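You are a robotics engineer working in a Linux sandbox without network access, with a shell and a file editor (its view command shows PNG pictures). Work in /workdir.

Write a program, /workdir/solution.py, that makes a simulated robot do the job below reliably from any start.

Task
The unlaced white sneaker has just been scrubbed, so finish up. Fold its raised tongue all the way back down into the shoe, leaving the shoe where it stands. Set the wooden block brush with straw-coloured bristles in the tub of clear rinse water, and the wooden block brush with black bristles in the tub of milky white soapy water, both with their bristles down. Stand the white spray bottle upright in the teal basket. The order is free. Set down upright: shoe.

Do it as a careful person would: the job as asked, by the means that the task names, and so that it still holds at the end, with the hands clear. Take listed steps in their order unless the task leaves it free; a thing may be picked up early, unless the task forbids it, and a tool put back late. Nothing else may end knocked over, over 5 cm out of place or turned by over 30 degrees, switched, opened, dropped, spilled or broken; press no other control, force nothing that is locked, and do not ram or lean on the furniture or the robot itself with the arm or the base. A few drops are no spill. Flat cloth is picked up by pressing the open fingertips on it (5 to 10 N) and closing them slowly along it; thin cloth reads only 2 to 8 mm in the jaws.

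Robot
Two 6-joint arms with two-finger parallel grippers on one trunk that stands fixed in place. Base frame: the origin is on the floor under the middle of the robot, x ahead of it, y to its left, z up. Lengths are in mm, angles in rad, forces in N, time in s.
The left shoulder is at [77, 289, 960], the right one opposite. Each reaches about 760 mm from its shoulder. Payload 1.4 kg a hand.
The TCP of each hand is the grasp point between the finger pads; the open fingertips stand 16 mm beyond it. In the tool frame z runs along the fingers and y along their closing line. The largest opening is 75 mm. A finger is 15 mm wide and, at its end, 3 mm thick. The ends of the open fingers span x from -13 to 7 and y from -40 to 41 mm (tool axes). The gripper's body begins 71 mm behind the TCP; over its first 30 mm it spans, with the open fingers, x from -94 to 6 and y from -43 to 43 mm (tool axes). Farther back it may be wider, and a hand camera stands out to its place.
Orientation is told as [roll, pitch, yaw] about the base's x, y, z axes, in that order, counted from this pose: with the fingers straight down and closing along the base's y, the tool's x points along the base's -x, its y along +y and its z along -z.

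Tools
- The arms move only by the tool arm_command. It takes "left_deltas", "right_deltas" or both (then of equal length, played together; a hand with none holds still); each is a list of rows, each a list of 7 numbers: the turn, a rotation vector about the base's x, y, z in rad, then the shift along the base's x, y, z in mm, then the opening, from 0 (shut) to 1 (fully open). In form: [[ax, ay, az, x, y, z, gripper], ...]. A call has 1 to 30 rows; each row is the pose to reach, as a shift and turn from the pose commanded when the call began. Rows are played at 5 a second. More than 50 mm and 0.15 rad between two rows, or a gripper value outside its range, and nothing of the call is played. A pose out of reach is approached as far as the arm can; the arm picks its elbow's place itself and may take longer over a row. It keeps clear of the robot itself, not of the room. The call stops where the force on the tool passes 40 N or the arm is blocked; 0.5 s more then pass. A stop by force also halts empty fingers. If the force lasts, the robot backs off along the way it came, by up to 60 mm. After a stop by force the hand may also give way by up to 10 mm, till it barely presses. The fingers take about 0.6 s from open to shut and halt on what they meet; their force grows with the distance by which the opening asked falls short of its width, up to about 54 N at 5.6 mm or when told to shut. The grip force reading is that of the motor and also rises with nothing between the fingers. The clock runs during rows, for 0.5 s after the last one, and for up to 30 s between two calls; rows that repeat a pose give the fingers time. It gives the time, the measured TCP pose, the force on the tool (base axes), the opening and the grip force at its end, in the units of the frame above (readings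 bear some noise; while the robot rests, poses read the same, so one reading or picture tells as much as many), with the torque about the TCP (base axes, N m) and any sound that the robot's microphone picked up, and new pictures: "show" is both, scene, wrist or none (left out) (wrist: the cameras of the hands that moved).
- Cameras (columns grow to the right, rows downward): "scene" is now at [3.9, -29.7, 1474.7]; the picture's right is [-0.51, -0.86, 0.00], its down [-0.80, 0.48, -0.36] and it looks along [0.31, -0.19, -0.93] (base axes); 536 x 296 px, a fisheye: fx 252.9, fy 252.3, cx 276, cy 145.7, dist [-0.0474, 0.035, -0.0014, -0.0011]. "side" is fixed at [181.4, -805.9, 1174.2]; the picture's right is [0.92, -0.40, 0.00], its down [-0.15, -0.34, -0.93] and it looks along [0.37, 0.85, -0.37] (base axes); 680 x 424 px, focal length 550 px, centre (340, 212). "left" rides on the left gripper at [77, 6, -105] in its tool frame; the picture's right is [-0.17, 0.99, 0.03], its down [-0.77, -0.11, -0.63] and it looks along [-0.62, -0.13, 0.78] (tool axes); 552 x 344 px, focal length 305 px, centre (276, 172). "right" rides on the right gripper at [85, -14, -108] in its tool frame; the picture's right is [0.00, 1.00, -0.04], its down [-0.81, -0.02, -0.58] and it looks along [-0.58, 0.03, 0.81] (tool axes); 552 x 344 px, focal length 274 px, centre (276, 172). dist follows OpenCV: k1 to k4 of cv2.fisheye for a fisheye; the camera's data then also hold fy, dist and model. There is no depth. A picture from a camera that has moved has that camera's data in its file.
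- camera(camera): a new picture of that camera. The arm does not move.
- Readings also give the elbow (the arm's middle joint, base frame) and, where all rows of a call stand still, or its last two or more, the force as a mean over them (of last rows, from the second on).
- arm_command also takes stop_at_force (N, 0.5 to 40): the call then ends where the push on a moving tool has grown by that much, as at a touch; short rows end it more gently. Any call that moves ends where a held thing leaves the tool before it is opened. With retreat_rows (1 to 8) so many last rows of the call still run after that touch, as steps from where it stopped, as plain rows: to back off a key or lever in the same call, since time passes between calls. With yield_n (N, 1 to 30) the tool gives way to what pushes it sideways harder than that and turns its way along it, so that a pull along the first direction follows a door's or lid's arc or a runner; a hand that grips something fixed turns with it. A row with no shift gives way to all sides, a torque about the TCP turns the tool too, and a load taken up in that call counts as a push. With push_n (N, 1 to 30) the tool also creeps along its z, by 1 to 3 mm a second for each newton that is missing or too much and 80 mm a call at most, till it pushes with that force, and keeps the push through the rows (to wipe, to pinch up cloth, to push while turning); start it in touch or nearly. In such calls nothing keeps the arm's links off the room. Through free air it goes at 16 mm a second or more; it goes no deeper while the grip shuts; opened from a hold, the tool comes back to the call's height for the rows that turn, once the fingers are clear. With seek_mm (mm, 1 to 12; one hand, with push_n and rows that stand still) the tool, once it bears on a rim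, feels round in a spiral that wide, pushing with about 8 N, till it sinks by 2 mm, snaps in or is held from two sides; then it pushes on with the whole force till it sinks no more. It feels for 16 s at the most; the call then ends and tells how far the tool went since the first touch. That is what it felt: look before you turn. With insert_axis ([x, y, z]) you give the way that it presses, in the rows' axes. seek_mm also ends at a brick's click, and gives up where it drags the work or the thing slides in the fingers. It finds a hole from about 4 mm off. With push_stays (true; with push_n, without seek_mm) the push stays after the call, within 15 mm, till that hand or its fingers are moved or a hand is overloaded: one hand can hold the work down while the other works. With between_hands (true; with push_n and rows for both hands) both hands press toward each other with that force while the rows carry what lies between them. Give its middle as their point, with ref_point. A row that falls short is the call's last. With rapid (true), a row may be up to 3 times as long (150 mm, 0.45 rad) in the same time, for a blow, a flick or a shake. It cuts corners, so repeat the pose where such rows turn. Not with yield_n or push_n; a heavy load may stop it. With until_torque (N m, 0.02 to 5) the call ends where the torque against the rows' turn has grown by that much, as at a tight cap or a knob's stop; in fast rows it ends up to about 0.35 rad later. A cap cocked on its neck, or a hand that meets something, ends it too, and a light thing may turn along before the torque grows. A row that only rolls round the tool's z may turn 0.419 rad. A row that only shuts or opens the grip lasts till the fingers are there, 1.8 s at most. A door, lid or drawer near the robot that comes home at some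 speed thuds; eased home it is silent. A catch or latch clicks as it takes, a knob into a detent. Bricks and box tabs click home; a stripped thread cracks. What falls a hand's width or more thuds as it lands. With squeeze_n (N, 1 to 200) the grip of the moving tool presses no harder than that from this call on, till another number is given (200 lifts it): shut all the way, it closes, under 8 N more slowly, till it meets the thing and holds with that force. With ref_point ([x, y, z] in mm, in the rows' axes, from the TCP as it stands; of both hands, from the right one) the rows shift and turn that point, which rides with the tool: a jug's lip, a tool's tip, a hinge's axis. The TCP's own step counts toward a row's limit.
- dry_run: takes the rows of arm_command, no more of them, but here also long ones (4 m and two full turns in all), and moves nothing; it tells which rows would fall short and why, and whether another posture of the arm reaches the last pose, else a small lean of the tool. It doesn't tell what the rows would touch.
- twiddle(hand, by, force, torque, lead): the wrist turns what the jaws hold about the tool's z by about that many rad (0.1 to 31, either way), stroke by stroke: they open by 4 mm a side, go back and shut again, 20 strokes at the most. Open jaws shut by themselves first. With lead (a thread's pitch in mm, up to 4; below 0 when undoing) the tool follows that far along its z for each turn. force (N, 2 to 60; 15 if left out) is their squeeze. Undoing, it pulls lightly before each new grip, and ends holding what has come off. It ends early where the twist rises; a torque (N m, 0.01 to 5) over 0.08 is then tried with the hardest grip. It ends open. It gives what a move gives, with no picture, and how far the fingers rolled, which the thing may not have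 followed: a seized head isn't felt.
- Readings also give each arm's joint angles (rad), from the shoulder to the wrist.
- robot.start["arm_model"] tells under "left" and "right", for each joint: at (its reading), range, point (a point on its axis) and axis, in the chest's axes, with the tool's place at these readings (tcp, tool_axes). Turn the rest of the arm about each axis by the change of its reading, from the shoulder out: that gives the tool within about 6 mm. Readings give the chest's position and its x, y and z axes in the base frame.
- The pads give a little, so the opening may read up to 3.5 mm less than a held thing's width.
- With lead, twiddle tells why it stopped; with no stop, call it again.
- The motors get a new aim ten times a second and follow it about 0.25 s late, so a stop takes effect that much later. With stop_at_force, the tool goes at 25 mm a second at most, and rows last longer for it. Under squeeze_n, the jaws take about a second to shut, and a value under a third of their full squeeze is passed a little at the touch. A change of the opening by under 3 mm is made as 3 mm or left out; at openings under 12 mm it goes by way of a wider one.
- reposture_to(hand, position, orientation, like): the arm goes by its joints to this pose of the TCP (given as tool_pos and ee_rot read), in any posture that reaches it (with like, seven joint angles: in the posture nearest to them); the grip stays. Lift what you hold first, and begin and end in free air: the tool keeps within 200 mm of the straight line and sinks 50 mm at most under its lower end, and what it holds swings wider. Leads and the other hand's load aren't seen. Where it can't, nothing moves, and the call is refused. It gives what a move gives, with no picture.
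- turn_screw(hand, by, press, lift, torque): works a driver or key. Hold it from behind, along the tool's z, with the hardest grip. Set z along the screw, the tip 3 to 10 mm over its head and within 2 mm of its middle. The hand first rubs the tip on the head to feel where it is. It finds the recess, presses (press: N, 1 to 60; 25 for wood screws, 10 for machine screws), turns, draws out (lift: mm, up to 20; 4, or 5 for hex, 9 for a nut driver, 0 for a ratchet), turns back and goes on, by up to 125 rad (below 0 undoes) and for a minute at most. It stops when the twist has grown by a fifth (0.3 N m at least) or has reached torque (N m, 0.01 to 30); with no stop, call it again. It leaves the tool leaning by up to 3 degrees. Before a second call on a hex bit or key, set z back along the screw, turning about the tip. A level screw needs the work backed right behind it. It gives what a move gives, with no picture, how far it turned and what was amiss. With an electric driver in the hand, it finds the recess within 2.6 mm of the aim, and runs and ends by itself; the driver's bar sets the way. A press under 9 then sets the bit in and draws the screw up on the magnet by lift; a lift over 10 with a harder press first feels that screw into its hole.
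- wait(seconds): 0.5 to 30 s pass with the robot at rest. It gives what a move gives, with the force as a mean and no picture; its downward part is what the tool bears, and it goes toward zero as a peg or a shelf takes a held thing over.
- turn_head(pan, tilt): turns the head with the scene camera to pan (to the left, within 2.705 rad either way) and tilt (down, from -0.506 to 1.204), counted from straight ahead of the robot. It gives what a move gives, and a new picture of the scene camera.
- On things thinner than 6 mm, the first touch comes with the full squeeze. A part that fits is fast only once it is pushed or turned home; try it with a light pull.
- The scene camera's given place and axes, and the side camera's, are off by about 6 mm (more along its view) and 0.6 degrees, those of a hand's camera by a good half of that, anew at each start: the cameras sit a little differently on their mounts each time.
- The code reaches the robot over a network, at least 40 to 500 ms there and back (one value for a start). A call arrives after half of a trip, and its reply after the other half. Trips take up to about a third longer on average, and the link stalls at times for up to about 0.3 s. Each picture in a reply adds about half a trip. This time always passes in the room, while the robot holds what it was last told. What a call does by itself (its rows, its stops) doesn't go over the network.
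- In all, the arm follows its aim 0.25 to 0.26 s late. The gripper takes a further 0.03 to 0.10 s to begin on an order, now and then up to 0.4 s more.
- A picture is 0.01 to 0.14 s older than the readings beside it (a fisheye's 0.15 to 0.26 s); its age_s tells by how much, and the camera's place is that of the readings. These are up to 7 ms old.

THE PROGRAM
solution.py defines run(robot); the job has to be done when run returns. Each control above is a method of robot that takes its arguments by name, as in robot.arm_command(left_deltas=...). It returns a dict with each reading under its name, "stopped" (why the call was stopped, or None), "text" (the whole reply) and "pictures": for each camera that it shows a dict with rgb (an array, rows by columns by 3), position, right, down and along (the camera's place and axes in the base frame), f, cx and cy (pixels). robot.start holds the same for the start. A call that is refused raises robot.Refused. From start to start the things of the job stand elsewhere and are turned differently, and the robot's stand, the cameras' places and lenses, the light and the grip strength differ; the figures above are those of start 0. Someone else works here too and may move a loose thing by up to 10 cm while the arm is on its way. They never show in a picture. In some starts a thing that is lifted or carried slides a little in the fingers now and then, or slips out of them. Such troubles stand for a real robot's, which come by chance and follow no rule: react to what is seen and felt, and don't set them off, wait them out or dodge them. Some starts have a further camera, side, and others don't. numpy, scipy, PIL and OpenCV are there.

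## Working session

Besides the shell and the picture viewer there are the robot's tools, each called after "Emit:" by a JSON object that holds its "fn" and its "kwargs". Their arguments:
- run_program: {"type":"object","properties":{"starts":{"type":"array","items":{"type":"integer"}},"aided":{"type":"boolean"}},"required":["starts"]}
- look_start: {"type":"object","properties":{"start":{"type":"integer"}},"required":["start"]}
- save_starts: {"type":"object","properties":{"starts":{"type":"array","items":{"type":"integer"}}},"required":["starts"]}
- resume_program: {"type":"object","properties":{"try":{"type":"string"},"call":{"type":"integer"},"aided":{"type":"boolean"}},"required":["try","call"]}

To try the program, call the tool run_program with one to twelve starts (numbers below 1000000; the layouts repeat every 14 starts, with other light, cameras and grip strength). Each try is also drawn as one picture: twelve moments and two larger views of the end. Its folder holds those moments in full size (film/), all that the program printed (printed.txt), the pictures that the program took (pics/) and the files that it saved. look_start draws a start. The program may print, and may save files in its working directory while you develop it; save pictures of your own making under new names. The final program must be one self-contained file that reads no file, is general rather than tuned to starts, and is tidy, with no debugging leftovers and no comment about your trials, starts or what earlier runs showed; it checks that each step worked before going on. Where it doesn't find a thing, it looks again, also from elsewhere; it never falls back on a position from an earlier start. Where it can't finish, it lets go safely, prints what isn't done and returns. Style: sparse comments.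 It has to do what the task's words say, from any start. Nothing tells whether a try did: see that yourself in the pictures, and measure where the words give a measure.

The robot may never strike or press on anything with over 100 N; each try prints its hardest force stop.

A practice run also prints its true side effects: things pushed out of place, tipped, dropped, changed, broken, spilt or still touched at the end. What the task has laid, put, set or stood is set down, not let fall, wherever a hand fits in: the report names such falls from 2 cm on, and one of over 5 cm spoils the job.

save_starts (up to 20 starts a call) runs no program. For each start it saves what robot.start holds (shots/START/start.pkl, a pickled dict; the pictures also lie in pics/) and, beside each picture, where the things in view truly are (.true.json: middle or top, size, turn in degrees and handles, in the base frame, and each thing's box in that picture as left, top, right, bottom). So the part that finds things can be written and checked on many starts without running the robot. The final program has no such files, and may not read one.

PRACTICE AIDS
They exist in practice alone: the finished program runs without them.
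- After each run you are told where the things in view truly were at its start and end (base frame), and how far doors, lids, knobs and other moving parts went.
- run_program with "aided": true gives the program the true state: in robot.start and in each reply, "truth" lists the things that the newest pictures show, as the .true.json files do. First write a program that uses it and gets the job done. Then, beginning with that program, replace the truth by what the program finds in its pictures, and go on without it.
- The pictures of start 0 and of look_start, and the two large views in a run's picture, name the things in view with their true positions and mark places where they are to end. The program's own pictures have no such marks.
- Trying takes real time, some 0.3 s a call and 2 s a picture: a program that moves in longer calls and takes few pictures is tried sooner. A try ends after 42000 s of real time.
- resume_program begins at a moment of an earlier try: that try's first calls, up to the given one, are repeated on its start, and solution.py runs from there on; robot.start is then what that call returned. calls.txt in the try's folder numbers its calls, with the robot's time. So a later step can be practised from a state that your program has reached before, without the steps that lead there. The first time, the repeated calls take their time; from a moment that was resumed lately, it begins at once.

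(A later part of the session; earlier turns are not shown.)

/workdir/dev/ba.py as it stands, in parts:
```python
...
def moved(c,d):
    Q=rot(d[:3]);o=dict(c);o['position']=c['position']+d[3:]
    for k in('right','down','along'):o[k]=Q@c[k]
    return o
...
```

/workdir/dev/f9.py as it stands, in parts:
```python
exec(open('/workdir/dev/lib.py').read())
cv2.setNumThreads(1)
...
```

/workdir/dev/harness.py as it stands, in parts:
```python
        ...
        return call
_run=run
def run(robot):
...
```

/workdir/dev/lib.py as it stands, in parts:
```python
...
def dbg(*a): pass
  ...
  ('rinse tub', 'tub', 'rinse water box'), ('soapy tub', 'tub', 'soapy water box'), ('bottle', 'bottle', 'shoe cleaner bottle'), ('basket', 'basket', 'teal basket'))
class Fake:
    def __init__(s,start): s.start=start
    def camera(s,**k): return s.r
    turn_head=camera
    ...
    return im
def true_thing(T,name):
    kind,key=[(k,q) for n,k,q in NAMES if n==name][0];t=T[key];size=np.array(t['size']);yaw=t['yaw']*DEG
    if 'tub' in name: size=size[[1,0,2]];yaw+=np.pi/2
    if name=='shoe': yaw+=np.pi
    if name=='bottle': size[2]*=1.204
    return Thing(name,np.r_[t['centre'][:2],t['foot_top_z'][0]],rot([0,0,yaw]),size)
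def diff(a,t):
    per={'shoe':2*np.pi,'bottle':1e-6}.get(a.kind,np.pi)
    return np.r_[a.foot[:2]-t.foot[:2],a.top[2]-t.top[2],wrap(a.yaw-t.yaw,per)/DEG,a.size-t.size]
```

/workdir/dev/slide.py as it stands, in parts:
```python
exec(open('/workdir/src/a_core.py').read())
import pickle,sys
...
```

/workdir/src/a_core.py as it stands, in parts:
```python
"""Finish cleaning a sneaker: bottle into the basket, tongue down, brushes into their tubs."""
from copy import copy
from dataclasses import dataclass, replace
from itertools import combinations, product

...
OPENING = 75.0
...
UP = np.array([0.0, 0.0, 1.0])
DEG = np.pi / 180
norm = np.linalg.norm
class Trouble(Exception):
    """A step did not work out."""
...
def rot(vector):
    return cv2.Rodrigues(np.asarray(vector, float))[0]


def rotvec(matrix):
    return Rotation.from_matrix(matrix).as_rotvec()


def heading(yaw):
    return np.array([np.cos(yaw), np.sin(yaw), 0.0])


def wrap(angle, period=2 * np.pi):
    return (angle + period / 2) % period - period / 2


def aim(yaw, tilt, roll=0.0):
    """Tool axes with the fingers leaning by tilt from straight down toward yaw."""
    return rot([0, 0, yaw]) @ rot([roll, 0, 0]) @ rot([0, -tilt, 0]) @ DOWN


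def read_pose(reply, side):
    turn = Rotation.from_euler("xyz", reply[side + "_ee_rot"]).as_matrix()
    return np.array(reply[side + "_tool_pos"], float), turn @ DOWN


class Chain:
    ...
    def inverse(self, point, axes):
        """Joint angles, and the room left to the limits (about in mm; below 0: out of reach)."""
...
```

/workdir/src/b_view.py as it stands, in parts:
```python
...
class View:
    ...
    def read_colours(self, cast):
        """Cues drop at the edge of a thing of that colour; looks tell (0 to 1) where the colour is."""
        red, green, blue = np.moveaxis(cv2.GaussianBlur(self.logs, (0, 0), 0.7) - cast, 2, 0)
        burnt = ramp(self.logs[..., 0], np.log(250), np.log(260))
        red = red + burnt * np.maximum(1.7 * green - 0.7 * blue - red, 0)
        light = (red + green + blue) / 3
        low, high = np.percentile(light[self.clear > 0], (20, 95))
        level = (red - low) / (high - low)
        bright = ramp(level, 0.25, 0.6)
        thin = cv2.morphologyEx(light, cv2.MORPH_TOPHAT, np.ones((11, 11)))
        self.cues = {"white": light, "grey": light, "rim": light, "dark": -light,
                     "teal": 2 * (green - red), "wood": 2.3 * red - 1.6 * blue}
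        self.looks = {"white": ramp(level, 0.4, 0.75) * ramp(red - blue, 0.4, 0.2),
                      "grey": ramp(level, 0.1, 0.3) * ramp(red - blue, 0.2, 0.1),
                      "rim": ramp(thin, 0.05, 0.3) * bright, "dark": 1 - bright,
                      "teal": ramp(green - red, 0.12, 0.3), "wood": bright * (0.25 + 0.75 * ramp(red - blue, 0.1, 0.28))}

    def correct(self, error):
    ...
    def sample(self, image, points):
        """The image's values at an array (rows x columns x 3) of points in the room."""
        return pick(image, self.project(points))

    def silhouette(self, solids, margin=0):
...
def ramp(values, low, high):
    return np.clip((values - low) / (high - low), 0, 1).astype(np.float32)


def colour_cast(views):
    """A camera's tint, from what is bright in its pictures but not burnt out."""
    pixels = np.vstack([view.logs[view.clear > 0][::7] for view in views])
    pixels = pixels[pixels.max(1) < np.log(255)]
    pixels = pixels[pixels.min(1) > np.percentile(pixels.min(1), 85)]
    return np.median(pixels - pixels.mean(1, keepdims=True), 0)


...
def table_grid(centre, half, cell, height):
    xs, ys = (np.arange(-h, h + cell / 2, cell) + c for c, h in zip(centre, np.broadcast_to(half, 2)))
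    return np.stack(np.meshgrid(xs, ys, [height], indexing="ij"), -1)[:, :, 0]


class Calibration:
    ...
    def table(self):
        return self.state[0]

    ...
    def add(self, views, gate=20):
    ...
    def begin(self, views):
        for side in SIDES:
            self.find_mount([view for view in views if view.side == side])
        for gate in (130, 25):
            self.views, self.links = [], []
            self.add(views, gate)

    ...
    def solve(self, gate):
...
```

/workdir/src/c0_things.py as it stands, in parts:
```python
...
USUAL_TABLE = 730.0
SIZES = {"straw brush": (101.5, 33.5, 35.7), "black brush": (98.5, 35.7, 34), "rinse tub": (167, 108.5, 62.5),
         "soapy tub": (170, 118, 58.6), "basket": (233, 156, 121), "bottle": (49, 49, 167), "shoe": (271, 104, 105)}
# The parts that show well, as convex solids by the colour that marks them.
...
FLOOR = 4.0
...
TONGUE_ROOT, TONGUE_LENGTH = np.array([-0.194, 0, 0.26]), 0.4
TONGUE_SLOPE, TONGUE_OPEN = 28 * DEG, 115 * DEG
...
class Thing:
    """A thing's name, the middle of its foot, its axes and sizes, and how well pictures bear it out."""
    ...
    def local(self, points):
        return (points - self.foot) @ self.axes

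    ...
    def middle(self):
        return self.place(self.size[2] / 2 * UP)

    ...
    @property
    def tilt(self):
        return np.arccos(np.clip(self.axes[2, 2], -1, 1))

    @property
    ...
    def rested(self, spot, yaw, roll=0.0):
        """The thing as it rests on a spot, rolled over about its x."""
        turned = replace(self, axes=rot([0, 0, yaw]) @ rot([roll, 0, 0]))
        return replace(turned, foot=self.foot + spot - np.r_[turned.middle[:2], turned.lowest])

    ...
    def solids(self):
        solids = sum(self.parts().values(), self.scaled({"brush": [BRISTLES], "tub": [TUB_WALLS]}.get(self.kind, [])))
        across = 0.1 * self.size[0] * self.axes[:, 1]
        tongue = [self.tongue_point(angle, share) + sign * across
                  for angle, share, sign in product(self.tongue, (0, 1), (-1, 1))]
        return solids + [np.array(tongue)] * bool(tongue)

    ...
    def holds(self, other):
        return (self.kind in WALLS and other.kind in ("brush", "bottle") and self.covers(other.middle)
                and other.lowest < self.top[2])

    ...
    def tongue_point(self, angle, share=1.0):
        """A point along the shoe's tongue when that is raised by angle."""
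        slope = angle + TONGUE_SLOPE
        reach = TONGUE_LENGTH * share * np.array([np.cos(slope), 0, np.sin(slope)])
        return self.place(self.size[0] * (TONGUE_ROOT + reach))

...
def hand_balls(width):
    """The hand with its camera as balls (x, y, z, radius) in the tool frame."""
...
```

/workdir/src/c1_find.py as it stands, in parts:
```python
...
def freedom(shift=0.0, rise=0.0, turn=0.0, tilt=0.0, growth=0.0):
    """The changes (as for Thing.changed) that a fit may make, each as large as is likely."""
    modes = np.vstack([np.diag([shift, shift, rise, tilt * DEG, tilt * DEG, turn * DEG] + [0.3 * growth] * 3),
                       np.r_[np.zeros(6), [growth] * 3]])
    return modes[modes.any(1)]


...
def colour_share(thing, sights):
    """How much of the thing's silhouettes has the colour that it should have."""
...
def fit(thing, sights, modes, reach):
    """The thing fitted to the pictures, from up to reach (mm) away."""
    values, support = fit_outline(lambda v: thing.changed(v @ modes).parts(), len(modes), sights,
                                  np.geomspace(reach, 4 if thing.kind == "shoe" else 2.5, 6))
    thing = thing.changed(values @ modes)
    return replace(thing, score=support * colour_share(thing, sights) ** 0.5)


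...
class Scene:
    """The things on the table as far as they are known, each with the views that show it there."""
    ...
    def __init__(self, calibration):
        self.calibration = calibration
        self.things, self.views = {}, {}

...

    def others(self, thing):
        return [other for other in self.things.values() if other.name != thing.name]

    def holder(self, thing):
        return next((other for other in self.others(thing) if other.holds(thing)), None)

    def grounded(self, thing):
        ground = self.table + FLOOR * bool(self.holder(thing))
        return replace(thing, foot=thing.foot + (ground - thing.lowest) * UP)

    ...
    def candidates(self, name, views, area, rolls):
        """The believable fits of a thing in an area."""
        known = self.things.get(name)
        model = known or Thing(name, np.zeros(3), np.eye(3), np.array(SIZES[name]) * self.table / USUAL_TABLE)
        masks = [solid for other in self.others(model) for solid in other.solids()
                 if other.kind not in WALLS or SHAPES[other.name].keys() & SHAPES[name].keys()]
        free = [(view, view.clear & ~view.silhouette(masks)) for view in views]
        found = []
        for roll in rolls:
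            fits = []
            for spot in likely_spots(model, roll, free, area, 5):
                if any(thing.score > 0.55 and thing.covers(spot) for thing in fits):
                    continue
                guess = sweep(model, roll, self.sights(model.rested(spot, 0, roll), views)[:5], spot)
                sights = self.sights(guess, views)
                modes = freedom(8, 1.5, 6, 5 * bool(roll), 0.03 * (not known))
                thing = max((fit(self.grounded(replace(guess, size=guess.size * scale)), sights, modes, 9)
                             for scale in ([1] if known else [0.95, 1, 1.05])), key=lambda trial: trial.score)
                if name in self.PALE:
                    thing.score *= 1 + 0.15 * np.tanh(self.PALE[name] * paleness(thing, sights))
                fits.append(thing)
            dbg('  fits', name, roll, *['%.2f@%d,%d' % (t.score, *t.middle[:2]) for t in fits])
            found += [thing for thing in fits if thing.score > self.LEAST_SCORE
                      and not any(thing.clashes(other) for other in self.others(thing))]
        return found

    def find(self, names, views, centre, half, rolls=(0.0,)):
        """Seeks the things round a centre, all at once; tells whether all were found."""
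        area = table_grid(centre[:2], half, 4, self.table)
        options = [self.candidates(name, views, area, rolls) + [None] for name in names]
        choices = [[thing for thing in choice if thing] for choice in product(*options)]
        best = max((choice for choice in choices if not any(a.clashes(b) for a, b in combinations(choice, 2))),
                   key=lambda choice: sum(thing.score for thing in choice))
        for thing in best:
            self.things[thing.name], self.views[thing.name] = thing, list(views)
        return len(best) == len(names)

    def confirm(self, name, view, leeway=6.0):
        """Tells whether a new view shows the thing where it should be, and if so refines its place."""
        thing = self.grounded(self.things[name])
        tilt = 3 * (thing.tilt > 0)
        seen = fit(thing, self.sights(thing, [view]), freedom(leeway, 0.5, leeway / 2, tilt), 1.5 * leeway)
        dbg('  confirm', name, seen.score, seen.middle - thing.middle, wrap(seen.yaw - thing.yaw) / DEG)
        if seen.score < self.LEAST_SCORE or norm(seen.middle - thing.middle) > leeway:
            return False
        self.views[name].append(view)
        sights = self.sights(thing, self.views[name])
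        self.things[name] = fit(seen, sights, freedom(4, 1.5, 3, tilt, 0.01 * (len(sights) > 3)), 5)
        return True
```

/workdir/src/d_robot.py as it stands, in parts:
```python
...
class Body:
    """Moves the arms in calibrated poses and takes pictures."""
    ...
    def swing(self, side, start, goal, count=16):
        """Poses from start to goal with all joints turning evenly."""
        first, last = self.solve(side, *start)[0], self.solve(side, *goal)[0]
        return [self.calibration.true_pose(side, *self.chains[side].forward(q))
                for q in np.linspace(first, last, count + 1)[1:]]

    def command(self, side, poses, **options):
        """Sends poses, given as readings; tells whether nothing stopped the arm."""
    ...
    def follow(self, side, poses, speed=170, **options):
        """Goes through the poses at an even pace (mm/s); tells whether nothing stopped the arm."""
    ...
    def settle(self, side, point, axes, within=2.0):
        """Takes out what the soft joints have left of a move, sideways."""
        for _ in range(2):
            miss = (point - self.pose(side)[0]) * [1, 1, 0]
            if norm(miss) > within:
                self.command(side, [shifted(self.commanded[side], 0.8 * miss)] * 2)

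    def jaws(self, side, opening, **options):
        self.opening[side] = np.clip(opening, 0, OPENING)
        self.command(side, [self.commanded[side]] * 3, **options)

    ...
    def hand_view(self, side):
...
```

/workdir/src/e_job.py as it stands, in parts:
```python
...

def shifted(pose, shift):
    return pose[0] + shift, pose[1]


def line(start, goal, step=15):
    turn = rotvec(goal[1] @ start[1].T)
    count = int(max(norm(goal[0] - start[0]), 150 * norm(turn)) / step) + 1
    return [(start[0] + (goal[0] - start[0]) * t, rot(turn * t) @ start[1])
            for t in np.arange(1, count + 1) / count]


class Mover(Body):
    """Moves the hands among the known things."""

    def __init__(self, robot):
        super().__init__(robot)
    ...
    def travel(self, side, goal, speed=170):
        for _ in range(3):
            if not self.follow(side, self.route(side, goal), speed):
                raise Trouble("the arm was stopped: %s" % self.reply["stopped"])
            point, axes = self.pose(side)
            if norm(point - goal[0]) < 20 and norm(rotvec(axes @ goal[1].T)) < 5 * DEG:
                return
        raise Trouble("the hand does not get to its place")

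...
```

```bash
cd /workdir && python3 - <<'EOF'
s=open('/workdir/src/b_view.py').read()
s=s.replace('''"teal": ramp(green - red, 0.12, 0.3), "wood": bright * (0.25 + 0.75 * ramp(red - blue, 0.1, 0.28))}''','''"teal": ramp(green - red, 0.12, 0.3),
                      "wood": np.maximum(bright * (0.25 + 0.75 * ramp(red - blue, 0.1, 0.28)), ramp(red - blue, 0.45, 0.7))}''')
open('/workdir/src/b_view.py','w').write(s)
s=open('/workdir/src/c1_find.py').read()
s=s.replace("support * colour_share(thing, sights) ** 0.5","support * (0.4 + 0.6 * colour_share(thing, sights))")
s=s.replace("self.things, self.views = {}, {}","self.things, self.views, self.lost = {}, {}, set()")
s=s.replace("return [other for other in self.things.values() if other.name != thing.name]","return [other for name, other in self.things.items() if name not in self.lost | {thing.name}]")
s=s.replace('''    def holder(self''','''    def gaps(self, poses, balls, skip=None):
        """For each pose, the least distance of the balls (tool frame) from the things and from the table."""
        centres = np.array([point + balls[:, :3] @ axes.T for point, axes in poses])
        gap = np.full(centres.shape[:2], 999.0)
        for name, thing in self.things.items():
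            if name in self.lost:
                height = 2 * (thing.middle[2] - thing.lowest)
                thing = Thing("place", np.r_[thing.middle[:2], self.table], np.eye(3),
                              np.r_[[thing.size.max() + 140] * 2, height + 80 * bool(thing.tongue)])
            if name != skip:
                gap = np.minimum(gap, thing.distance(centres))
        return (gap - balls[:, 3]).min(1), (centres[..., 2] - balls[:, 3]).min(1) - self.table

    def holder(self''')
s=s.replace('''            self.things[thing.name], self.views[thing.name] = thing, list(views)
''','''            self.enter(thing, views)
''')
s=s.replace('''    def others(self''','''    def enter(self, thing, views=()):
        self.things[thing.name], self.views[thing.name] = thing, list(views)
        self.lost.discard(thing.name)

    def others(self''')
a=s.index('    def confirm')
s=s[:a]+'''    def shows(self, name, view, leeway, least):
        """The thing as a new view has it, if that is about where it should be."""
        thing = self.grounded(self.things[name])
        seen = fit(thing, self.sights(thing, [view]), freedom(leeway, 2, leeway / 2), 1.3 * leeway)
        dbg('  shows', name, seen.score, seen.middle - thing.middle, wrap(seen.yaw - thing.yaw) / DEG)
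        return seen if seen.score > least and norm((seen.middle - thing.middle)[:2]) < leeway else None

    def confirm(self, name, view, leeway=8.0, least=LEAST_SCORE):
        """Tells whether a new view shows the thing where it should be, and if so refines its place."""
        seen = self.shows(name, view, leeway, least)
        if seen:
            self.enter(seen, self.views[name] + [view])
            sights = self.sights(seen, self.views[name])[:8]
            modes = freedom(4, 1.5, 3, 3 * seen.fallen, 0.015 * (len(sights) > 3))
            self.things[name] = fit(self.grounded(seen), sights, modes, 6)
        return bool(seen)


'''
open('/workdir/src/c1_find.py','w').write(s)
s=open('/workdir/src/c0_things.py').read()
s=s.replace('''    def tilt(self):
        return np.arccos(np.clip(self.axes[2, 2], -1, 1))
''','''    def fallen(self):
        return self.axes[2, 2] < np.cos(15 * DEG)
''')
open('/workdir/src/c0_things.py','w').write(s)
s=open('/workdir/src/a_core.py').read()
s=s.replace('''def read_pose''','''def shifted(pose, shift):
    return pose[0] + shift, pose[1]


def apart(one, other):
    """How far two poses differ, about in mm."""
    return max(norm(one[0] - other[0]), 150 * norm(rotvec(one[1] @ other[1].T)))


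def line(start, goal, step=15):
    turn, count = rotvec(goal[1] @ start[1].T), int(apart(start, goal) / step) + 1
    return [(start[0] + (goal[0] - start[0]) * t, rot(turn * t) @ start[1]) for t in np.arange(1, count + 1) / count]


def read_pose''')
open('/workdir/src/a_core.py','w').write(s)
EOF
rm src/e_job.py
cat > src/e_plan.py <<'EOF'
# ---------------------------------------------------------------- planning

@dataclass(eq=False)
class Grip:
    """A way to hold a thing: the tool's pose in the thing's own frame."""
    side: str
    thing: Thing
    point: np.ndarray
    axes: np.ndarray
    opening: float = OPENING

    @classmethod
    def at(cls, side, thing, pose, opening=OPENING):
        return cls(side, thing, thing.local(pose[0]), thing.axes.T @ pose[1], opening)

    @property
    def width(self):
        return self.thing.size[abs(self.axes[:, 1]).argmax()]

    def pose(self, thing):
        return thing.place(self.point), thing.axes @ self.axes

    def carried(self, pose):
        axes = pose[1] @ self.axes.T
        return replace(self.thing, foot=pose[0] - axes @ self.point, axes=axes)

    def balls(self):
        return self.carried((np.zeros(3), np.eye(3))).balls()

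    def approach(self, thing):
        """Poses on the way in: well over the thing, with the fingertips nearly at it, and the grasp."""
        pose = self.pose(thing)
        back = UP - pose[1][:, 2]
        tall = thing.kind == "bottle" and not thing.fallen
        return [shifted(pose, back / norm(back) * far) for far in ((115, 50, 0) if tall else (75, 36, 0))]


class Planner:
    """Chooses poses and ways for the hands among the known things."""

    def __init__(self, body, scene):
        self.body, self.scene = body, scene
        self.tried = []

    def reach(self, side, poses):
        return min(self.body.solve(side, *pose)[1] for pose in poses)

    def bearing(self, side, point):
        x, y, _ = point - self.body.chains[side].base
        return np.arctan2(y, x)

    def staleness(self, pose):
        """A cost for poses like those that were tried before."""
        return sum(8 * np.exp(-apart(pose, other) / 25) for other in self.tried)

    def within_reach(self, side, pose):
        """The pose, leaning outward and drawn in as far as the arm needs."""
        bearing = self.bearing(side, pose[0])
        for step in range(14):
            eased = (pose[0] - 3 * step * heading(bearing),
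                     rot(heading(bearing - np.pi / 2) * 2.5 * step * DEG) @ pose[1])
            if self.reach(side, [eased]) > 7:
                break
        return eased

    def station(self, side, radius, inward, tilt=0.0, twist=0.0):
        """A pose high over the table; angles in degrees, toward the robot's middle."""
        base, sign = self.body.chains[side].base, -SIDES[side] * DEG
        return (base + radius * heading(sign * inward) + 65 * UP,
                aim(sign * inward, tilt * DEG) @ rot([0, 0, -sign * twist]))

    def route(self, side, goal, balls):
        """The lowest way to the goal that keeps well clear of all things."""
        start, best = self.body.pose(side), (-np.inf,)
        for level in min(start[0][2], goal[0][2]) + np.arange(0, 300, 25):
            over = [self.within_reach(side, shifted(p, (level - p[0][2]) * UP)) if level > p[0][2] else p
                    for p in (start, goal)]
            path = [start] + line(start, over[0]) + self.body.swing(side, *over, 24) + line(over[1], goal)
            gaps = np.minimum(*self.scene.gaps(path, balls))
            points = np.array([point for point, _ in path])
            needed = np.minimum.reduce([gaps[0] + 0.2 * np.maximum(norm(points - points[0], axis=1) - 50, 0),
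                                        gaps[-1] + 0.2 * np.maximum(norm(points - points[-1], axis=1) - 30, 0),
                                        np.full(len(path), 28)])
            spare = (gaps - needed).min()
            if spare > best[0] + 1:
                best = spare, path[1:], gaps.min() - min(gaps[0], gaps[-1], 6)
            if spare > -3:
                break
        if best[0] < -3: dbg('  route', side, best[0], best[2], level - self.scene.table)
        if best[2] < -4:
            raise Trouble("no free way for the hand")
        return best[1]

    def viewpoint(self, side, target, distance, bearing, slant):
        """A pose for a picture of the target, as nearly as may be along that bearing and slant."""
        outward, wish, ranked = self.bearing(side, target), aim(bearing, slant)[:, 2], []
        for yaw, tilt, roll in product(range(-100, 101, 20), range(-10, 41, 10), (-30, -15, 0, 15, 30)):
            axes = aim(outward + yaw * DEG, tilt * DEG, roll * DEG)
            sight = axes @ [-0.41, 0, 0.91]
            for extra in (0, 40, 90):
                cost = norm(sight - wish) + abs(wrap(outward + yaw * DEG - bearing)) * 0.1 + extra / 300
                ranked.append((cost, (target - (distance + extra) * sight - axes @ [84, 0, -107], axes)))
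        balls = hand_balls(OPENING)
        for _, pose in sorted(ranked, key=lambda entry: entry[0]):
            if norm(pose[0][:2]) > 300 and self.reach(side, [pose]) > 8:
                gap, height = self.scene.gaps([pose], balls)
                if gap > 30 and height > 125:
                    return pose
        raise Trouble("no place to look from")

    def grips(self, side, thing):
        """Ways to take a thing, each with a cost and with a key that it shares with its mirror images."""
        length, width, height = thing.size
        if thing.kind == "bottle":
            tilts = (-75, -60, -45, 20, 35, 50, 62, 75) if thing.fallen else range(15, 51, 5)
            for yaw, tilt in product(np.arange(0, 360, 15) * DEG, np.radians(tilts)):
                axes = aim(yaw, tilt)
                under_button = height - (62 - 8 * abs(np.sin(tilt))) / np.cos(tilt)
                grip = Grip(side, thing, np.clip(under_button, 0.56 * height, 0.63 * height) * UP + 4 * axes[:, 0], axes)
                twist = self.body.solve(side, *grip.pose(thing))[0][5]
                yield grip, 2 * abs(twist) + 8 * abs(abs(tilt) - 35 * DEG) + 30 * abs(grip.pose(thing)[1][2, 1]), tilt
        elif thing.fallen:
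            for yaw, tilt in product(thing.yaw + np.array([0, np.pi]), np.radians([5, 15, 30])):
                pose = 2 * thing.middle - np.r_[thing.middle[:2], thing.lowest - 1], aim(yaw, tilt)
                yield Grip.at(side, thing, pose, min(width + 30, OPENING)), 8 * abs(tilt - 15 * DEG), (yaw, tilt)
        else:
            for yaw, tilt, back, spare in product((0, np.pi), np.arange(15, 51, 5) * DEG, (0, 0.1, 0.2), (34, 22, 14)):
                point = 0.8 * height * UP - back * length * heading(yaw)
                yield (Grip(side, thing, point, aim(yaw, tilt), min(width + spare, OPENING)),
                       20 * back + 8 * abs(tilt - 25 * DEG) + (34 - spare) ** 2 / 50, (tilt, back))

    def places_in(self, box, grip):
        """Tool poses that set the held thing down in a container, each with its merit."""
        thing, side = grip.thing, grip.side
        own, outward = np.arctan2(-grip.axes[1, 0], -grip.axes[0, 0]), self.bearing(side, box.foot)
        if thing.kind == "bottle":
            ways = product(product((-0.2, -0.1, 0, 0.1, 0.2), (-0.12, 0, 0.12)), range(-30, 31, 15), [0])
            along, hand, enough = outward, hand_balls(grip.width + 16), 20
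        else:
            ways = product(product((-0.07, -0.035, 0, 0.035, 0.07), [0]), range(-14, 15, 7), (0, 5, 10))
            along, hand, enough = outward + wrap(box.yaw - outward, np.pi), hand_balls(grip.width + 8), 12
        found = []
        for shares, turn, lean in ways:
            point, axes = grip.pose(thing.rested(box.place(np.r_[box.size[:2] * shares, FLOOR]), along + turn * DEG - own))
            pose = point, axes @ rot([0, -lean * DEG, 0])
            reach = self.reach(side, [pose, shifted(pose, 0.6 * box.size[2] * UP)])
            if reach > 4:
                found.append((min(reach, 14) / 3 - lean / 2 - abs(turn) / 30 - 5 * norm(shares), pose))
        if not found:
            return []
        poses = [shifted(pose, z * UP) for _, pose in found for z in (0, 25)]
        gaps = self.scene.gaps(poses, hand, thing.name)[0]
        gaps = np.minimum(gaps, self.scene.gaps(poses, hand[hand[:, 2] < -50], thing.name)[1] - 5).reshape(-1, 2).min(1)
        walls = self.scene.gaps(poses[::2], grip.balls(), thing.name)[0]
        return [(merit + min(gap, enough) + min(wall, enough) - self.staleness(pose), pose)
                for (merit, pose), gap, wall in zip(found, gaps, walls) if min(gap, wall) > -2]

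    def places_on_table(self, grip):
        """The same for free spots on the table; a fallen brush is put on an edge, to settle a quarter turn on."""
        thing, side, hand = grip.thing, grip.side, hand_balls(grip.width + 10)
        rolls = [0]
        if thing.kind == "brush" and thing.fallen:
            rolls = np.radians([-112, 112] if thing.axes[2, 2] < -0.7 else [22 * np.sign(thing.axes[2, 1])])
        rolls = [roll for roll in rolls
                 if self.scene.gaps([grip.pose(thing.rested(self.scene.table * UP, 0, roll))], hand)[1] > 0]
        spots, found = table_grid((450, 0), (120, 390), 30, self.scene.table).reshape(-1, 3), []
        for spot in sorted(spots, key=lambda spot: norm(spot - thing.middle)):
            if self.scene.gaps([(spot, np.eye(3))], np.array([[0, 0, 30, 0]]), thing.name)[0] < 80:
                continue
            for yaw, roll in product(np.arange(0, 360, 15) * DEG, rolls):
                pose = grip.pose(thing.rested(spot, yaw, roll))
                way = [pose, shifted(pose, 50 * UP), shifted(pose, -40 * pose[1][:, 2])]
                if self.body.chains[side].inverse(*pose)[1] > 6 and self.reach(side, way) > 6:
                    gap, height = np.min(self.scene.gaps(way, hand, thing.name), 1)
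                    if gap > 12:
                        merit = min(gap, 25) + min(height, 15) + min(self.reach(side, way), 30) / 3
                        found.append((merit - norm(spot - thing.middle) / 30 - self.staleness(pose), pose))
            if len(found) > 20:
                break
        return found

    def best_place(self, grip, box):
        places = self.places_in(box, grip) if box else self.places_on_table(grip)
        return max(places, key=lambda place: place[0], default=(-np.inf, None))

    def best_grip(self, thing, box):
        """The merit and grip for bringing a thing into a container, or without one to a free spot."""
        merits, best = {}, (-np.inf, None)
        for side in SIDES:
            for grip, cost, key in self.grips(side, thing):
                way = grip.approach(thing)
                reach = self.reach(side, way[::2])
                if reach < 4 or abs(way[-1][1][2, 1]) > 0.6:
                    continue
                gap, height = np.min(self.scene.gaps(line(*way[::2]), hand_balls(grip.opening), thing.name), 1)
                if gap > 1 and height > 3:
                    if (side, key) not in merits:
                        merits[side, key] = self.best_place(grip, box)[0]
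                    merit = merits[side, key] + min(gap, 18) + min(reach, 14) / 3 - cost - self.staleness(way[-1])
                    if merit > best[0]:
                        best = merit, grip
                        info = side, np.round(key, 2), grip.opening - grip.width, gap, reach, merits[side, key]  #dbg
        dbg('grip', thing.name, box and box.name, best[0], *(info if best[1] else ()))
        return best

    def fold_way(self, shoe):
        """The hand, and its poses as the shut fingertips lead the tongue down along its arc."""
        inset = 0.25 * TONGUE_LENGTH * shoe.size[0]
        tips = [shoe.tongue_point(angle) - inset * UP if angle + TONGUE_SLOPE > np.pi / 2
                else shoe.tongue_point(angle, 0.75) for angle in np.linspace(TONGUE_OPEN, 0, 13)]
        tips = [tips[0] + 50 * UP - 40 * shoe.axes[:, 0], tips[0] - 25 * shoe.axes[:, 0]] + tips
        options = []
        for side, turn, tilt in product(SIDES, np.arange(-60, 61, 15) * DEG, np.arange(30, 66, 5) * DEG):
            axes = aim(shoe.yaw + turn, tilt)
            way = [(tip - axes @ [-10, 0, 15], axes) for tip in tips]
            reach, gap = self.reach(side, way), self.scene.gaps(way, hand_balls(12), "shoe")[0].min()
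            if reach > 4 and gap > 5:
                cost = 15 * abs(turn) + 15 * abs(tilt - 45 * DEG) + 40 * max(40 * DEG - tilt, 0) + self.staleness(way[-1])
                options.append((min(reach, 15) + min(gap, 25) - cost, side, way))
        if not options:
            raise Trouble("no hand can get at the tongue")
        return max(options, key=lambda option: option[0])[1:]


EOF
cat > src/f_job.py <<'EOF'
# ---------------------------------------------------------------- the job

HOMES = {"bottle": "basket", "straw brush": "rinse tub", "black brush": "soapy tub"}
GROUPS = (["basket"], ["shoe"], ["rinse tub", "soapy tub"], ["bottle"], ["straw brush", "black brush"])
ROLLS = {"brush": np.radians([0, 90, 180]), "bottle": np.radians([0, 30, 60, 90])}
STATIONS = ((210, -20, 3, 20), (230, 25, 3, -25), (290, 50, 4, -35), (340, 15, 8, -15),
            (420, 28, 14, -32), (410, -8, 14, 28), (370, 5, 12, 85), (330, -15, 8, 60))
WORK_AREA = (510, 0), (320, 560)


class Job:

    def __init__(self, robot):
        self.body = Body(robot)
        self.scene = Scene(self.body.calibration)
        self.plan = Planner(self.body, self.scene)
        self.casts, self.grip, self.active = {}, None, None
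        self.mishaps = Trouble, robot.Refused

    def move(self, side, poses, speed):
        if not self.body.follow(side, poses, speed):
            raise Trouble(self.body.reply["stopped"])

    def travel(self, side, goal, speed=170):
        if self.active not in (side, None):
            self.park()
        self.active = side
        balls = np.vstack([hand_balls(self.body.opening[side])] + ([self.grip.balls()] if self.grip else []))
        for _ in range(3):
            self.move(side, self.plan.route(side, goal, balls), speed)
            if apart(self.body.pose(side), goal) < 20:
                return
        raise Trouble("the hand does not get to its place")

    def park(self):
        if self.active:
            self.travel(self.active, self.plan.station(self.active, 260, -55, 3))
            self.active = None

    def picture_from(self, side, pose):
        self.travel(side, pose)
        if self.body.opening[side] < OPENING:
            self.body.jaws(side, OPENING)
        return self.body.hand_view(side)

    def read(self, view):
        self.body.calibration.add([view])
        view.read_colours(self.casts[view.side])
        return view

    def look_at(self, target, distance, turn=0.0, slant=25 * DEG):
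        side = "left" if target[1] > 0 else "right"
        pose = self.plan.viewpoint(side, target, distance, self.plan.bearing(side, target) + turn, slant)
        return self.read(self.picture_from(side, pose))

    def tour(self, aside=0):
        return [self.picture_from(side, self.plan.station(side, radius, inward + aside, tilt, twist - aside))
                for side in SIDES for radius, inward, tilt, twist in STATIONS]

    def survey(self):
        """Calibrates the arms over the table and finds the things."""
        for self.active in SIDES:
            pose = self.body.pose(self.active)
            rise = max(self.plan.station(self.active, 0, 0)[0][2] - pose[0][2], 0)
            self.move(self.active, [self.plan.within_reach(self.active, p) for p in line(pose, shifted(pose, rise * UP), 8)], 90)
            self.park()
        views = self.tour()
        self.body.calibration.begin(views)
        self.casts = {side: colour_cast([view for view in views if view.side == side]) for side in SIDES}
        for view in views:
            view.read_colours(self.casts[view.side])
        for aside in (0, -18, 9):
            if aside and len(self.scene.things) < len(SIZES):
                views += [self.read(view) for view in self.tour(aside)]
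            for names in GROUPS:
                if not all(name in self.scene.things for name in names):
                    self.scene.find(names, views, *WORK_AREA)
        self.tell('survey')  #dbg

    def locate(self, name):
        """Looks at a thing anew; if it is not where it was, seeks it nearby and then all over the table."""
        if name not in self.scene.things:
            raise Trouble("the %s was not found" % name)
        thing = self.scene.things[name]
        distance, rolls = 230 + thing.size.max() / 3, ROLLS.get(thing.kind, [0.0])
        views = [self.look_at(thing.middle, distance)]
        if name in self.scene.lost or not self.scene.confirm(name, views[0], 8 if self.scene.views[name] else 14):
            self.scene.lost.add(name)
            views += [self.look_at(thing.middle, distance + 60, turn, 35 * DEG) for turn in (-1.2, 0, 1.2)]
            if not self.scene.find([name], views, thing.middle, 200, rolls):
                views += [self.read(view) for view in self.tour()]
                if not self.scene.find([name], views, *WORK_AREA, rolls):
                    raise Trouble("the %s was not found again" % name)
        self.tell(name)  #dbg
        return self.scene.things[name]

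    def expect(self, side, name, refine=False):
        """Checks from where the hand is that a thing has not been moved."""
        view = self.read(self.body.hand_view(side))
        if not (self.scene.confirm(name, view, 10, 0.35) if refine else self.scene.shows(name, view, 12, 0.25)):
            self.scene.lost.add(name)
            raise Trouble("the %s is not where it was" % name)

    def holding(self):
        stop = self.body.reply["stopped"] or ""
        return "left the tool" not in stop and abs(self.body.width(self.grip.side) - self.grip.width) < 8

    def pick(self, grip):
        side, name = grip.side, grip.thing.name
        self.body.opening[side] = grip.opening
        hover = grip.approach(grip.thing)[0]
        self.travel(side, hover)
        self.expect(side, name, refine=True)
        thing = self.scene.things[name]
        try:
            for pose in grip.approach(thing)[1:]:
                self.move(side, [shifted(pose, -3 * UP)], 60)
                self.body.settle(side, *pose)
                self.expect(side, name)
                if apart(self.body.pose(side), pose) > 9:
                    raise Trouble("the hand does not get to the %s" % name)
            self.tell(name)  #dbg
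            self.body.jaws(side, 0, squeeze_n=25)
            self.grip = Grip.at(side, thing, self.body.pose(side))
            across = grip.axes[:, 1]
            self.grip.point += across * ((grip.point - self.grip.point) @ across)
            self.grip.axes = rot(np.cross(self.grip.axes[:, 1], across)) @ self.grip.axes
            del self.scene.things[name]
            if not self.holding():
                raise Trouble("the fingers did not close on the %s" % name)
        except self.mishaps:
            self.plan.tried.append(grip.pose(thing))
            if not self.grip:
                self.body.follow(side, [hover], 70)
            raise

    def check_load(self, box):
        """Looks whether the held thing has slid in the fingers, and whether its container is still below."""
        grip, view = self.grip, self.body.hand_view(self.grip.side)
        clear = view.clear.copy()
        view.clear[view.silhouette(grip.carried(self.body.pose(grip.side)).solids(), 25)] = 0
        self.read(view)
        if box and self.scene.sights(box, [view]) and not self.scene.shows(box.name, view, 14, 0.15):
            self.scene.lost.add(box.name)
            raise Trouble("the %s is not where it was" % box.name)
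        point, axes = self.body.pose(grip.side)
        thing, modes = grip.carried((point, axes)), np.zeros((4, 9))
        modes[:3, :3] = axes.T * [[5], [1], [5]]
        modes[3, :6] = 4 * DEG * np.r_[np.cross(axes[:, 1], thing.middle - point), axes[:, 1]]
        seen = fit(thing, [(view, clear)], modes, 12)
        dbg('  load', seen.score, seen.middle - thing.middle, rotvec(seen.axes @ thing.axes.T) @ axes[:, 1] / DEG)
        if seen.score > 0.4 and apart((seen.middle, seen.axes), (thing.middle, thing.axes)) > 7:
            self.grip = replace(Grip.at(grip.side, seen, (point, axes)), thing=grip.thing)

    def press_down(self, side, lowest):
        """Lowers the hand in small steps until it no longer follows; gives the height it has got to."""
        def lag():
            return read_pose(self.body.reply, side)[0][2] - self.body.commanded[side][0][2]

        limit = np.clip(lag(), 0, 7) + 7
        while lag() < limit and self.body.pose(side)[0][2] - lag() > lowest:
            if not self.body.command(side, [shifted(self.body.commanded[side], -4 * UP)] * 2):
                break
            lowest += 0.5
        return self.body.pose(side)[0][2]

    def set_down(self, box):
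        """Carries the held thing into a container, or without one to a free spot on the table."""
        side, depth = self.grip.side, box.size[2] if box else 20

        def place():
            pose = self.plan.best_place(self.grip, box)[1]
            if pose is None:
                raise Trouble("no place to set the %s down" % self.grip.thing.name)
            return pose

        over = self.plan.within_reach(side, shifted(place(), (depth + 26) * UP))
        self.travel(side, over, 110)
        if not self.holding():
            raise Trouble("the %s slipped out" % self.grip.thing.name)
        self.check_load(box)
        pose = place()
        try:
            for height in (0.6 * depth + 10, 12):
                self.move(side, [shifted(pose, height * UP)], 70)
                self.body.settle(side, *pose)
            rest = self.press_down(side, pose[0][2] - 28) - pose[0][2]
            dbg('  rest', rest)
            if rest > 14 or not self.holding():
                raise Trouble("the %s did not come down as it should" % self.grip.thing.name)
        except self.mishaps:
            self.plan.tried.append(pose)
            raise
        self.let_go()
        out = shifted(pose, 0.6 * depth * UP if box else -40 * pose[1][:, 2])
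        self.move(side, [out, over if box else shifted(out, 40 * UP)], 70)

    def let_go(self):
        grip, self.grip = self.grip, None
        thing = grip.carried(self.body.pose(grip.side))
        roll = np.round(np.arctan2(thing.axes[2, 1], thing.axes[2, 2]) / (np.pi / 2)) * np.pi / 2
        self.scene.enter(self.scene.grounded(thing.rested(thing.middle, thing.yaw, roll)))
        self.body.jaws(grip.side, grip.width + (20 if thing.kind == "bottle" else 12))

    def recover(self):
        """After a mishap: sets down what is still held, and opens the hand."""
        for _ in range(3):
            if self.grip and self.holding():
                with suppress(*self.mishaps):
                    self.set_down(None)
        if self.grip:
            side, name = self.grip.side, self.grip.thing.name
            if self.holding():
                self.press_down(side, self.scene.table)
            self.let_go()
            self.scene.lost.add(name)
            self.body.follow(side, [self.plan.within_reach(side, shifted(self.body.pose(side), 60 * UP))], 70)

    def deliver(self, name):
        """Tells whether the thing stands in its container; if not, makes the next move toward that."""
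        home, things = HOMES[name], self.scene.things
        if not (name in things and home in things and things[home].holds(things[name])):
            self.locate(home)
        thing, box = self.locate(name), things[home]
        if box.holds(thing) and not thing.fallen:
            return True
        for target in [box] * (thing.kind == "bottle" or not thing.fallen) + [None]:
            grip = self.plan.best_grip(thing, target)[1]
            if grip:
                self.pick(grip)
                self.set_down(target)
                return False
        raise Trouble("no hand can take the %s" % name)

    def tongue_angle(self, shoe):
        """Up to which angle there is something white on the tongue's arc, as seen from both sides."""
        angles, whites = np.arange(0, 121, 5) * DEG, []
        arc = np.array([[shoe.tongue_point(angle, share) for share in np.linspace(0.6, 0.8, 5)] for angle in angles])
        for side in sorted(SIDES, key=lambda side: side != self.active):
            bearing = shoe.yaw - SIDES[side] * np.sign(np.cos(shoe.yaw)) * np.pi / 2
            pose = self.plan.viewpoint(side, shoe.tongue_point(50 * DEG, 0.5), 290, bearing, 45 * DEG)
            view = self.read(self.picture_from(side, pose))
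            whites.append(np.maximum(view.sample(view.looks["grey"], arc), 1 - view.sample(view.clear, arc)))
        dbg('  tongue', *[(w.mean(1) * 9).astype(int) for w in whites])
        return angles[np.min(whites, 0).mean(1) > 0.5].max(initial=0)

    def fold(self):
        """Tells whether the tongue is down; if not, folds it."""
        shoe = self.locate("shoe")
        if shoe.tongue == (0,):
            return True
        self.tongue_angle(shoe)  #dbg
        side, way = self.plan.fold_way(shoe)
        self.plan.tried.append(way[-1])
        self.body.opening[side] = 12
        self.travel(side, way[0])
        self.move(side, way[1:2], 70)
        self.scene.shows("shoe", self.read(self.body.hand_view(side)), 14, 0.2)  #dbg
        self.move(side, way[2:], 60)
        rest = self.press_down(side, way[-1][0][2] - 30) - way[-1][0][2]
        dbg('  rest', rest)
        self.move(side, [self.plan.within_reach(side, shifted(way[-1], 60 * UP))], 70)
        self.scene.things["shoe"] = replace(shoe, tongue=(0,))
        self.tongue_angle(shoe)
        return False

    def achieve(self, step, tries):
        """Repeats a step until it finds its work done; gives None, or else what stands in the way."""
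        reason = "it did not work out"
        for _ in range(tries):
            try:
                if step():
                    return None
            except self.mishaps as mishap:
                dbg('MISHAP', mishap)
                reason = str(mishap)
                with suppress(*self.mishaps):
                    self.recover()
        return reason

    def tell(self, what):  #dbg
        tell(self, what)  #dbg


def run(robot):
    job = Job(robot)
    job.survey()
    steps = {"the bottle in the basket": partial(job.deliver, "bottle"), "the tongue folded down": job.fold}
    for name in ("straw brush", "black brush"):
        steps["the %s in the %s" % (name, HOMES[name])] = partial(job.deliver, name)
    for tries in (7, 3):
        reasons = {aim: job.achieve(step, tries) for aim, step in steps.items()}
    with suppress(*job.mishaps):
        job.park()
    for goal, reason in reasons.items():
        if reason:
            print("Not done: %s (%s)." % (goal, reason))
EOF
python3 - <<'EOF'
s=open('/workdir/src/a_core.py').read()
s=s.replace("from copy import copy\nfrom dataclasses import dataclass, replace\n","from contextlib import suppress\nfrom copy import copy\nfrom dataclasses import dataclass, replace\nfrom functools import partial\n")
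open('/workdir/src/a_core.py','w').write(s)
s=open('/workdir/src/c1_find.py').read()
s=s.replace("np.array(SIZES[name]) * self.table / USUAL_TABLE)","np.array(SIZES[name]) * self.table / USUAL_TABLE,\n                               (90 * DEG, TONGUE_OPEN) * (name == \"shoe\"))")
open('/workdir/src/c1_find.py','w').write(s)
s=open('/workdir/src/f_job.py').read()
s=s.replace("for self.active in SIDES:\n            pose = self.body.pose(self.active)\n            rise = max(self.plan.station(self.active, 0, 0)[0][2] - pose[0][2], 0)\n            self.move(self.active, [self.plan.within_reach(self.active, p)","for side in SIDES:\n            self.active, pose = side, self.body.pose(side)\n            rise = max(self.plan.station(side, 0, 0)[0][2] - pose[0][2], 0)\n            self.move(side, [self.plan.within_reach(side, p)").replace("{aim: job.achieve(step, tries) for aim, step","{goal: job.achieve(step, tries) for goal, step")
open('/workdir/src/f_job.py','w').write(s)
s=open('/workdir/dev/harness.py').read()
lib=open('/workdir/dev/lib.py').read()
s=s.replace("_run=run",lib[lib.index('NAMES='):lib.index('class Fake')]+lib[lib.index('def true_thing'):]+'''def tell(job,what):
    T=job.body.robot.truth
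    for n,t in job.scene.things.items():
        if what in('survey',n):
            try: e=diff(t,true_thing(T,n))
            except KeyError: e=''
            dbg('AT',n,t.score,t.middle,t.yaw/DEG,'roll %.0f'%(np.arctan2(t.axes[2,1],t.axes[2,2])/DEG),'table %.1f'%job.scene.table,e)
    c=job.body.calibration
    pickle.dump((c.state,[v.error for v in c.views],{n:vars(t) for n,t in job.scene.things.items()}),open('state_%s.pkl'%('survey' if what=='survey' else 'end'),'wb'))
_run=run''')
open('/workdir/dev/harness.py','w').write(s)
EOF
sh dev/build.sh && python3 -c "import solution"
```

```text
(no output)
```

Emit:
{"fn": "run_program", "kwargs": {"starts": [1], "aided": true}}

```text
start 1: the program ran to its end; ended at 997 s after 406 calls; force stops 0; side effects: none; picture: runs/009_start1/film.png
truly, at the start (base frame, mm): sneaker tongue middle [510.0, 26.0, 797.0], turned to 112.6 degrees (shut 0.0, open 115.0); pale shoe brush middle [463.0, -235.0, 702.0], turned 155.0 degrees; rinse box top [666.0, -242.0, 690.0], turned -90.0 degrees; black bristle brush middle [448.0, -78.0, 702.0], turned -168.0 degrees; suds box top [651.0, -104.0, 690.0], turned -88.0 degrees; shoe cleaner bottle middle [429.0, 95.0, 751.0], turned 10.0 degrees; shoe cleaner spray button middle [429.0, 95.0, 836.0], slid to -0.0 (shut 0.0, open 5.0); shoe cleaner spray top middle [429.0, 95.0, 814.0], turned 10.0 degrees; unlaced white sneaker middle [602.0, 52.0, 736.0], turned -165.0 degrees
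truly, at the end (base frame, mm): sneaker tongue middle [612.0, 54.0, 778.0], turned to -0.0 degrees (shut 0.0, open 115.0); pale shoe brush middle [666.0, -240.0, 706.0], turned -179.0 degrees; rinse box top [666.0, -242.0, 690.0], turned -90.0 degrees; black bristle brush middle [645.0, -103.0, 708.0], turned -180.0 degrees; suds box top [651.0, -104.0, 690.0], turned -88.0 degrees; shoe cleaner bottle middle [654.0, 243.0, 755.0], turned 34.0 degrees; basket top [651.0, 247.0, 690.0], turned 180.0 degrees
truly, parts that move: sneaker tongue turns from 0 (shut) to 115 (open) degrees: 112.6 at the start, -0 to 112.6 on the way, -0 at the end; shoe cleaner spray button slides from 0 (shut) to 5 (open) mm: -0 at the start, -0 to -0 on the way, -0 at the end
Not done: the black brush in the soapy tub (no hand can take the black brush).
```

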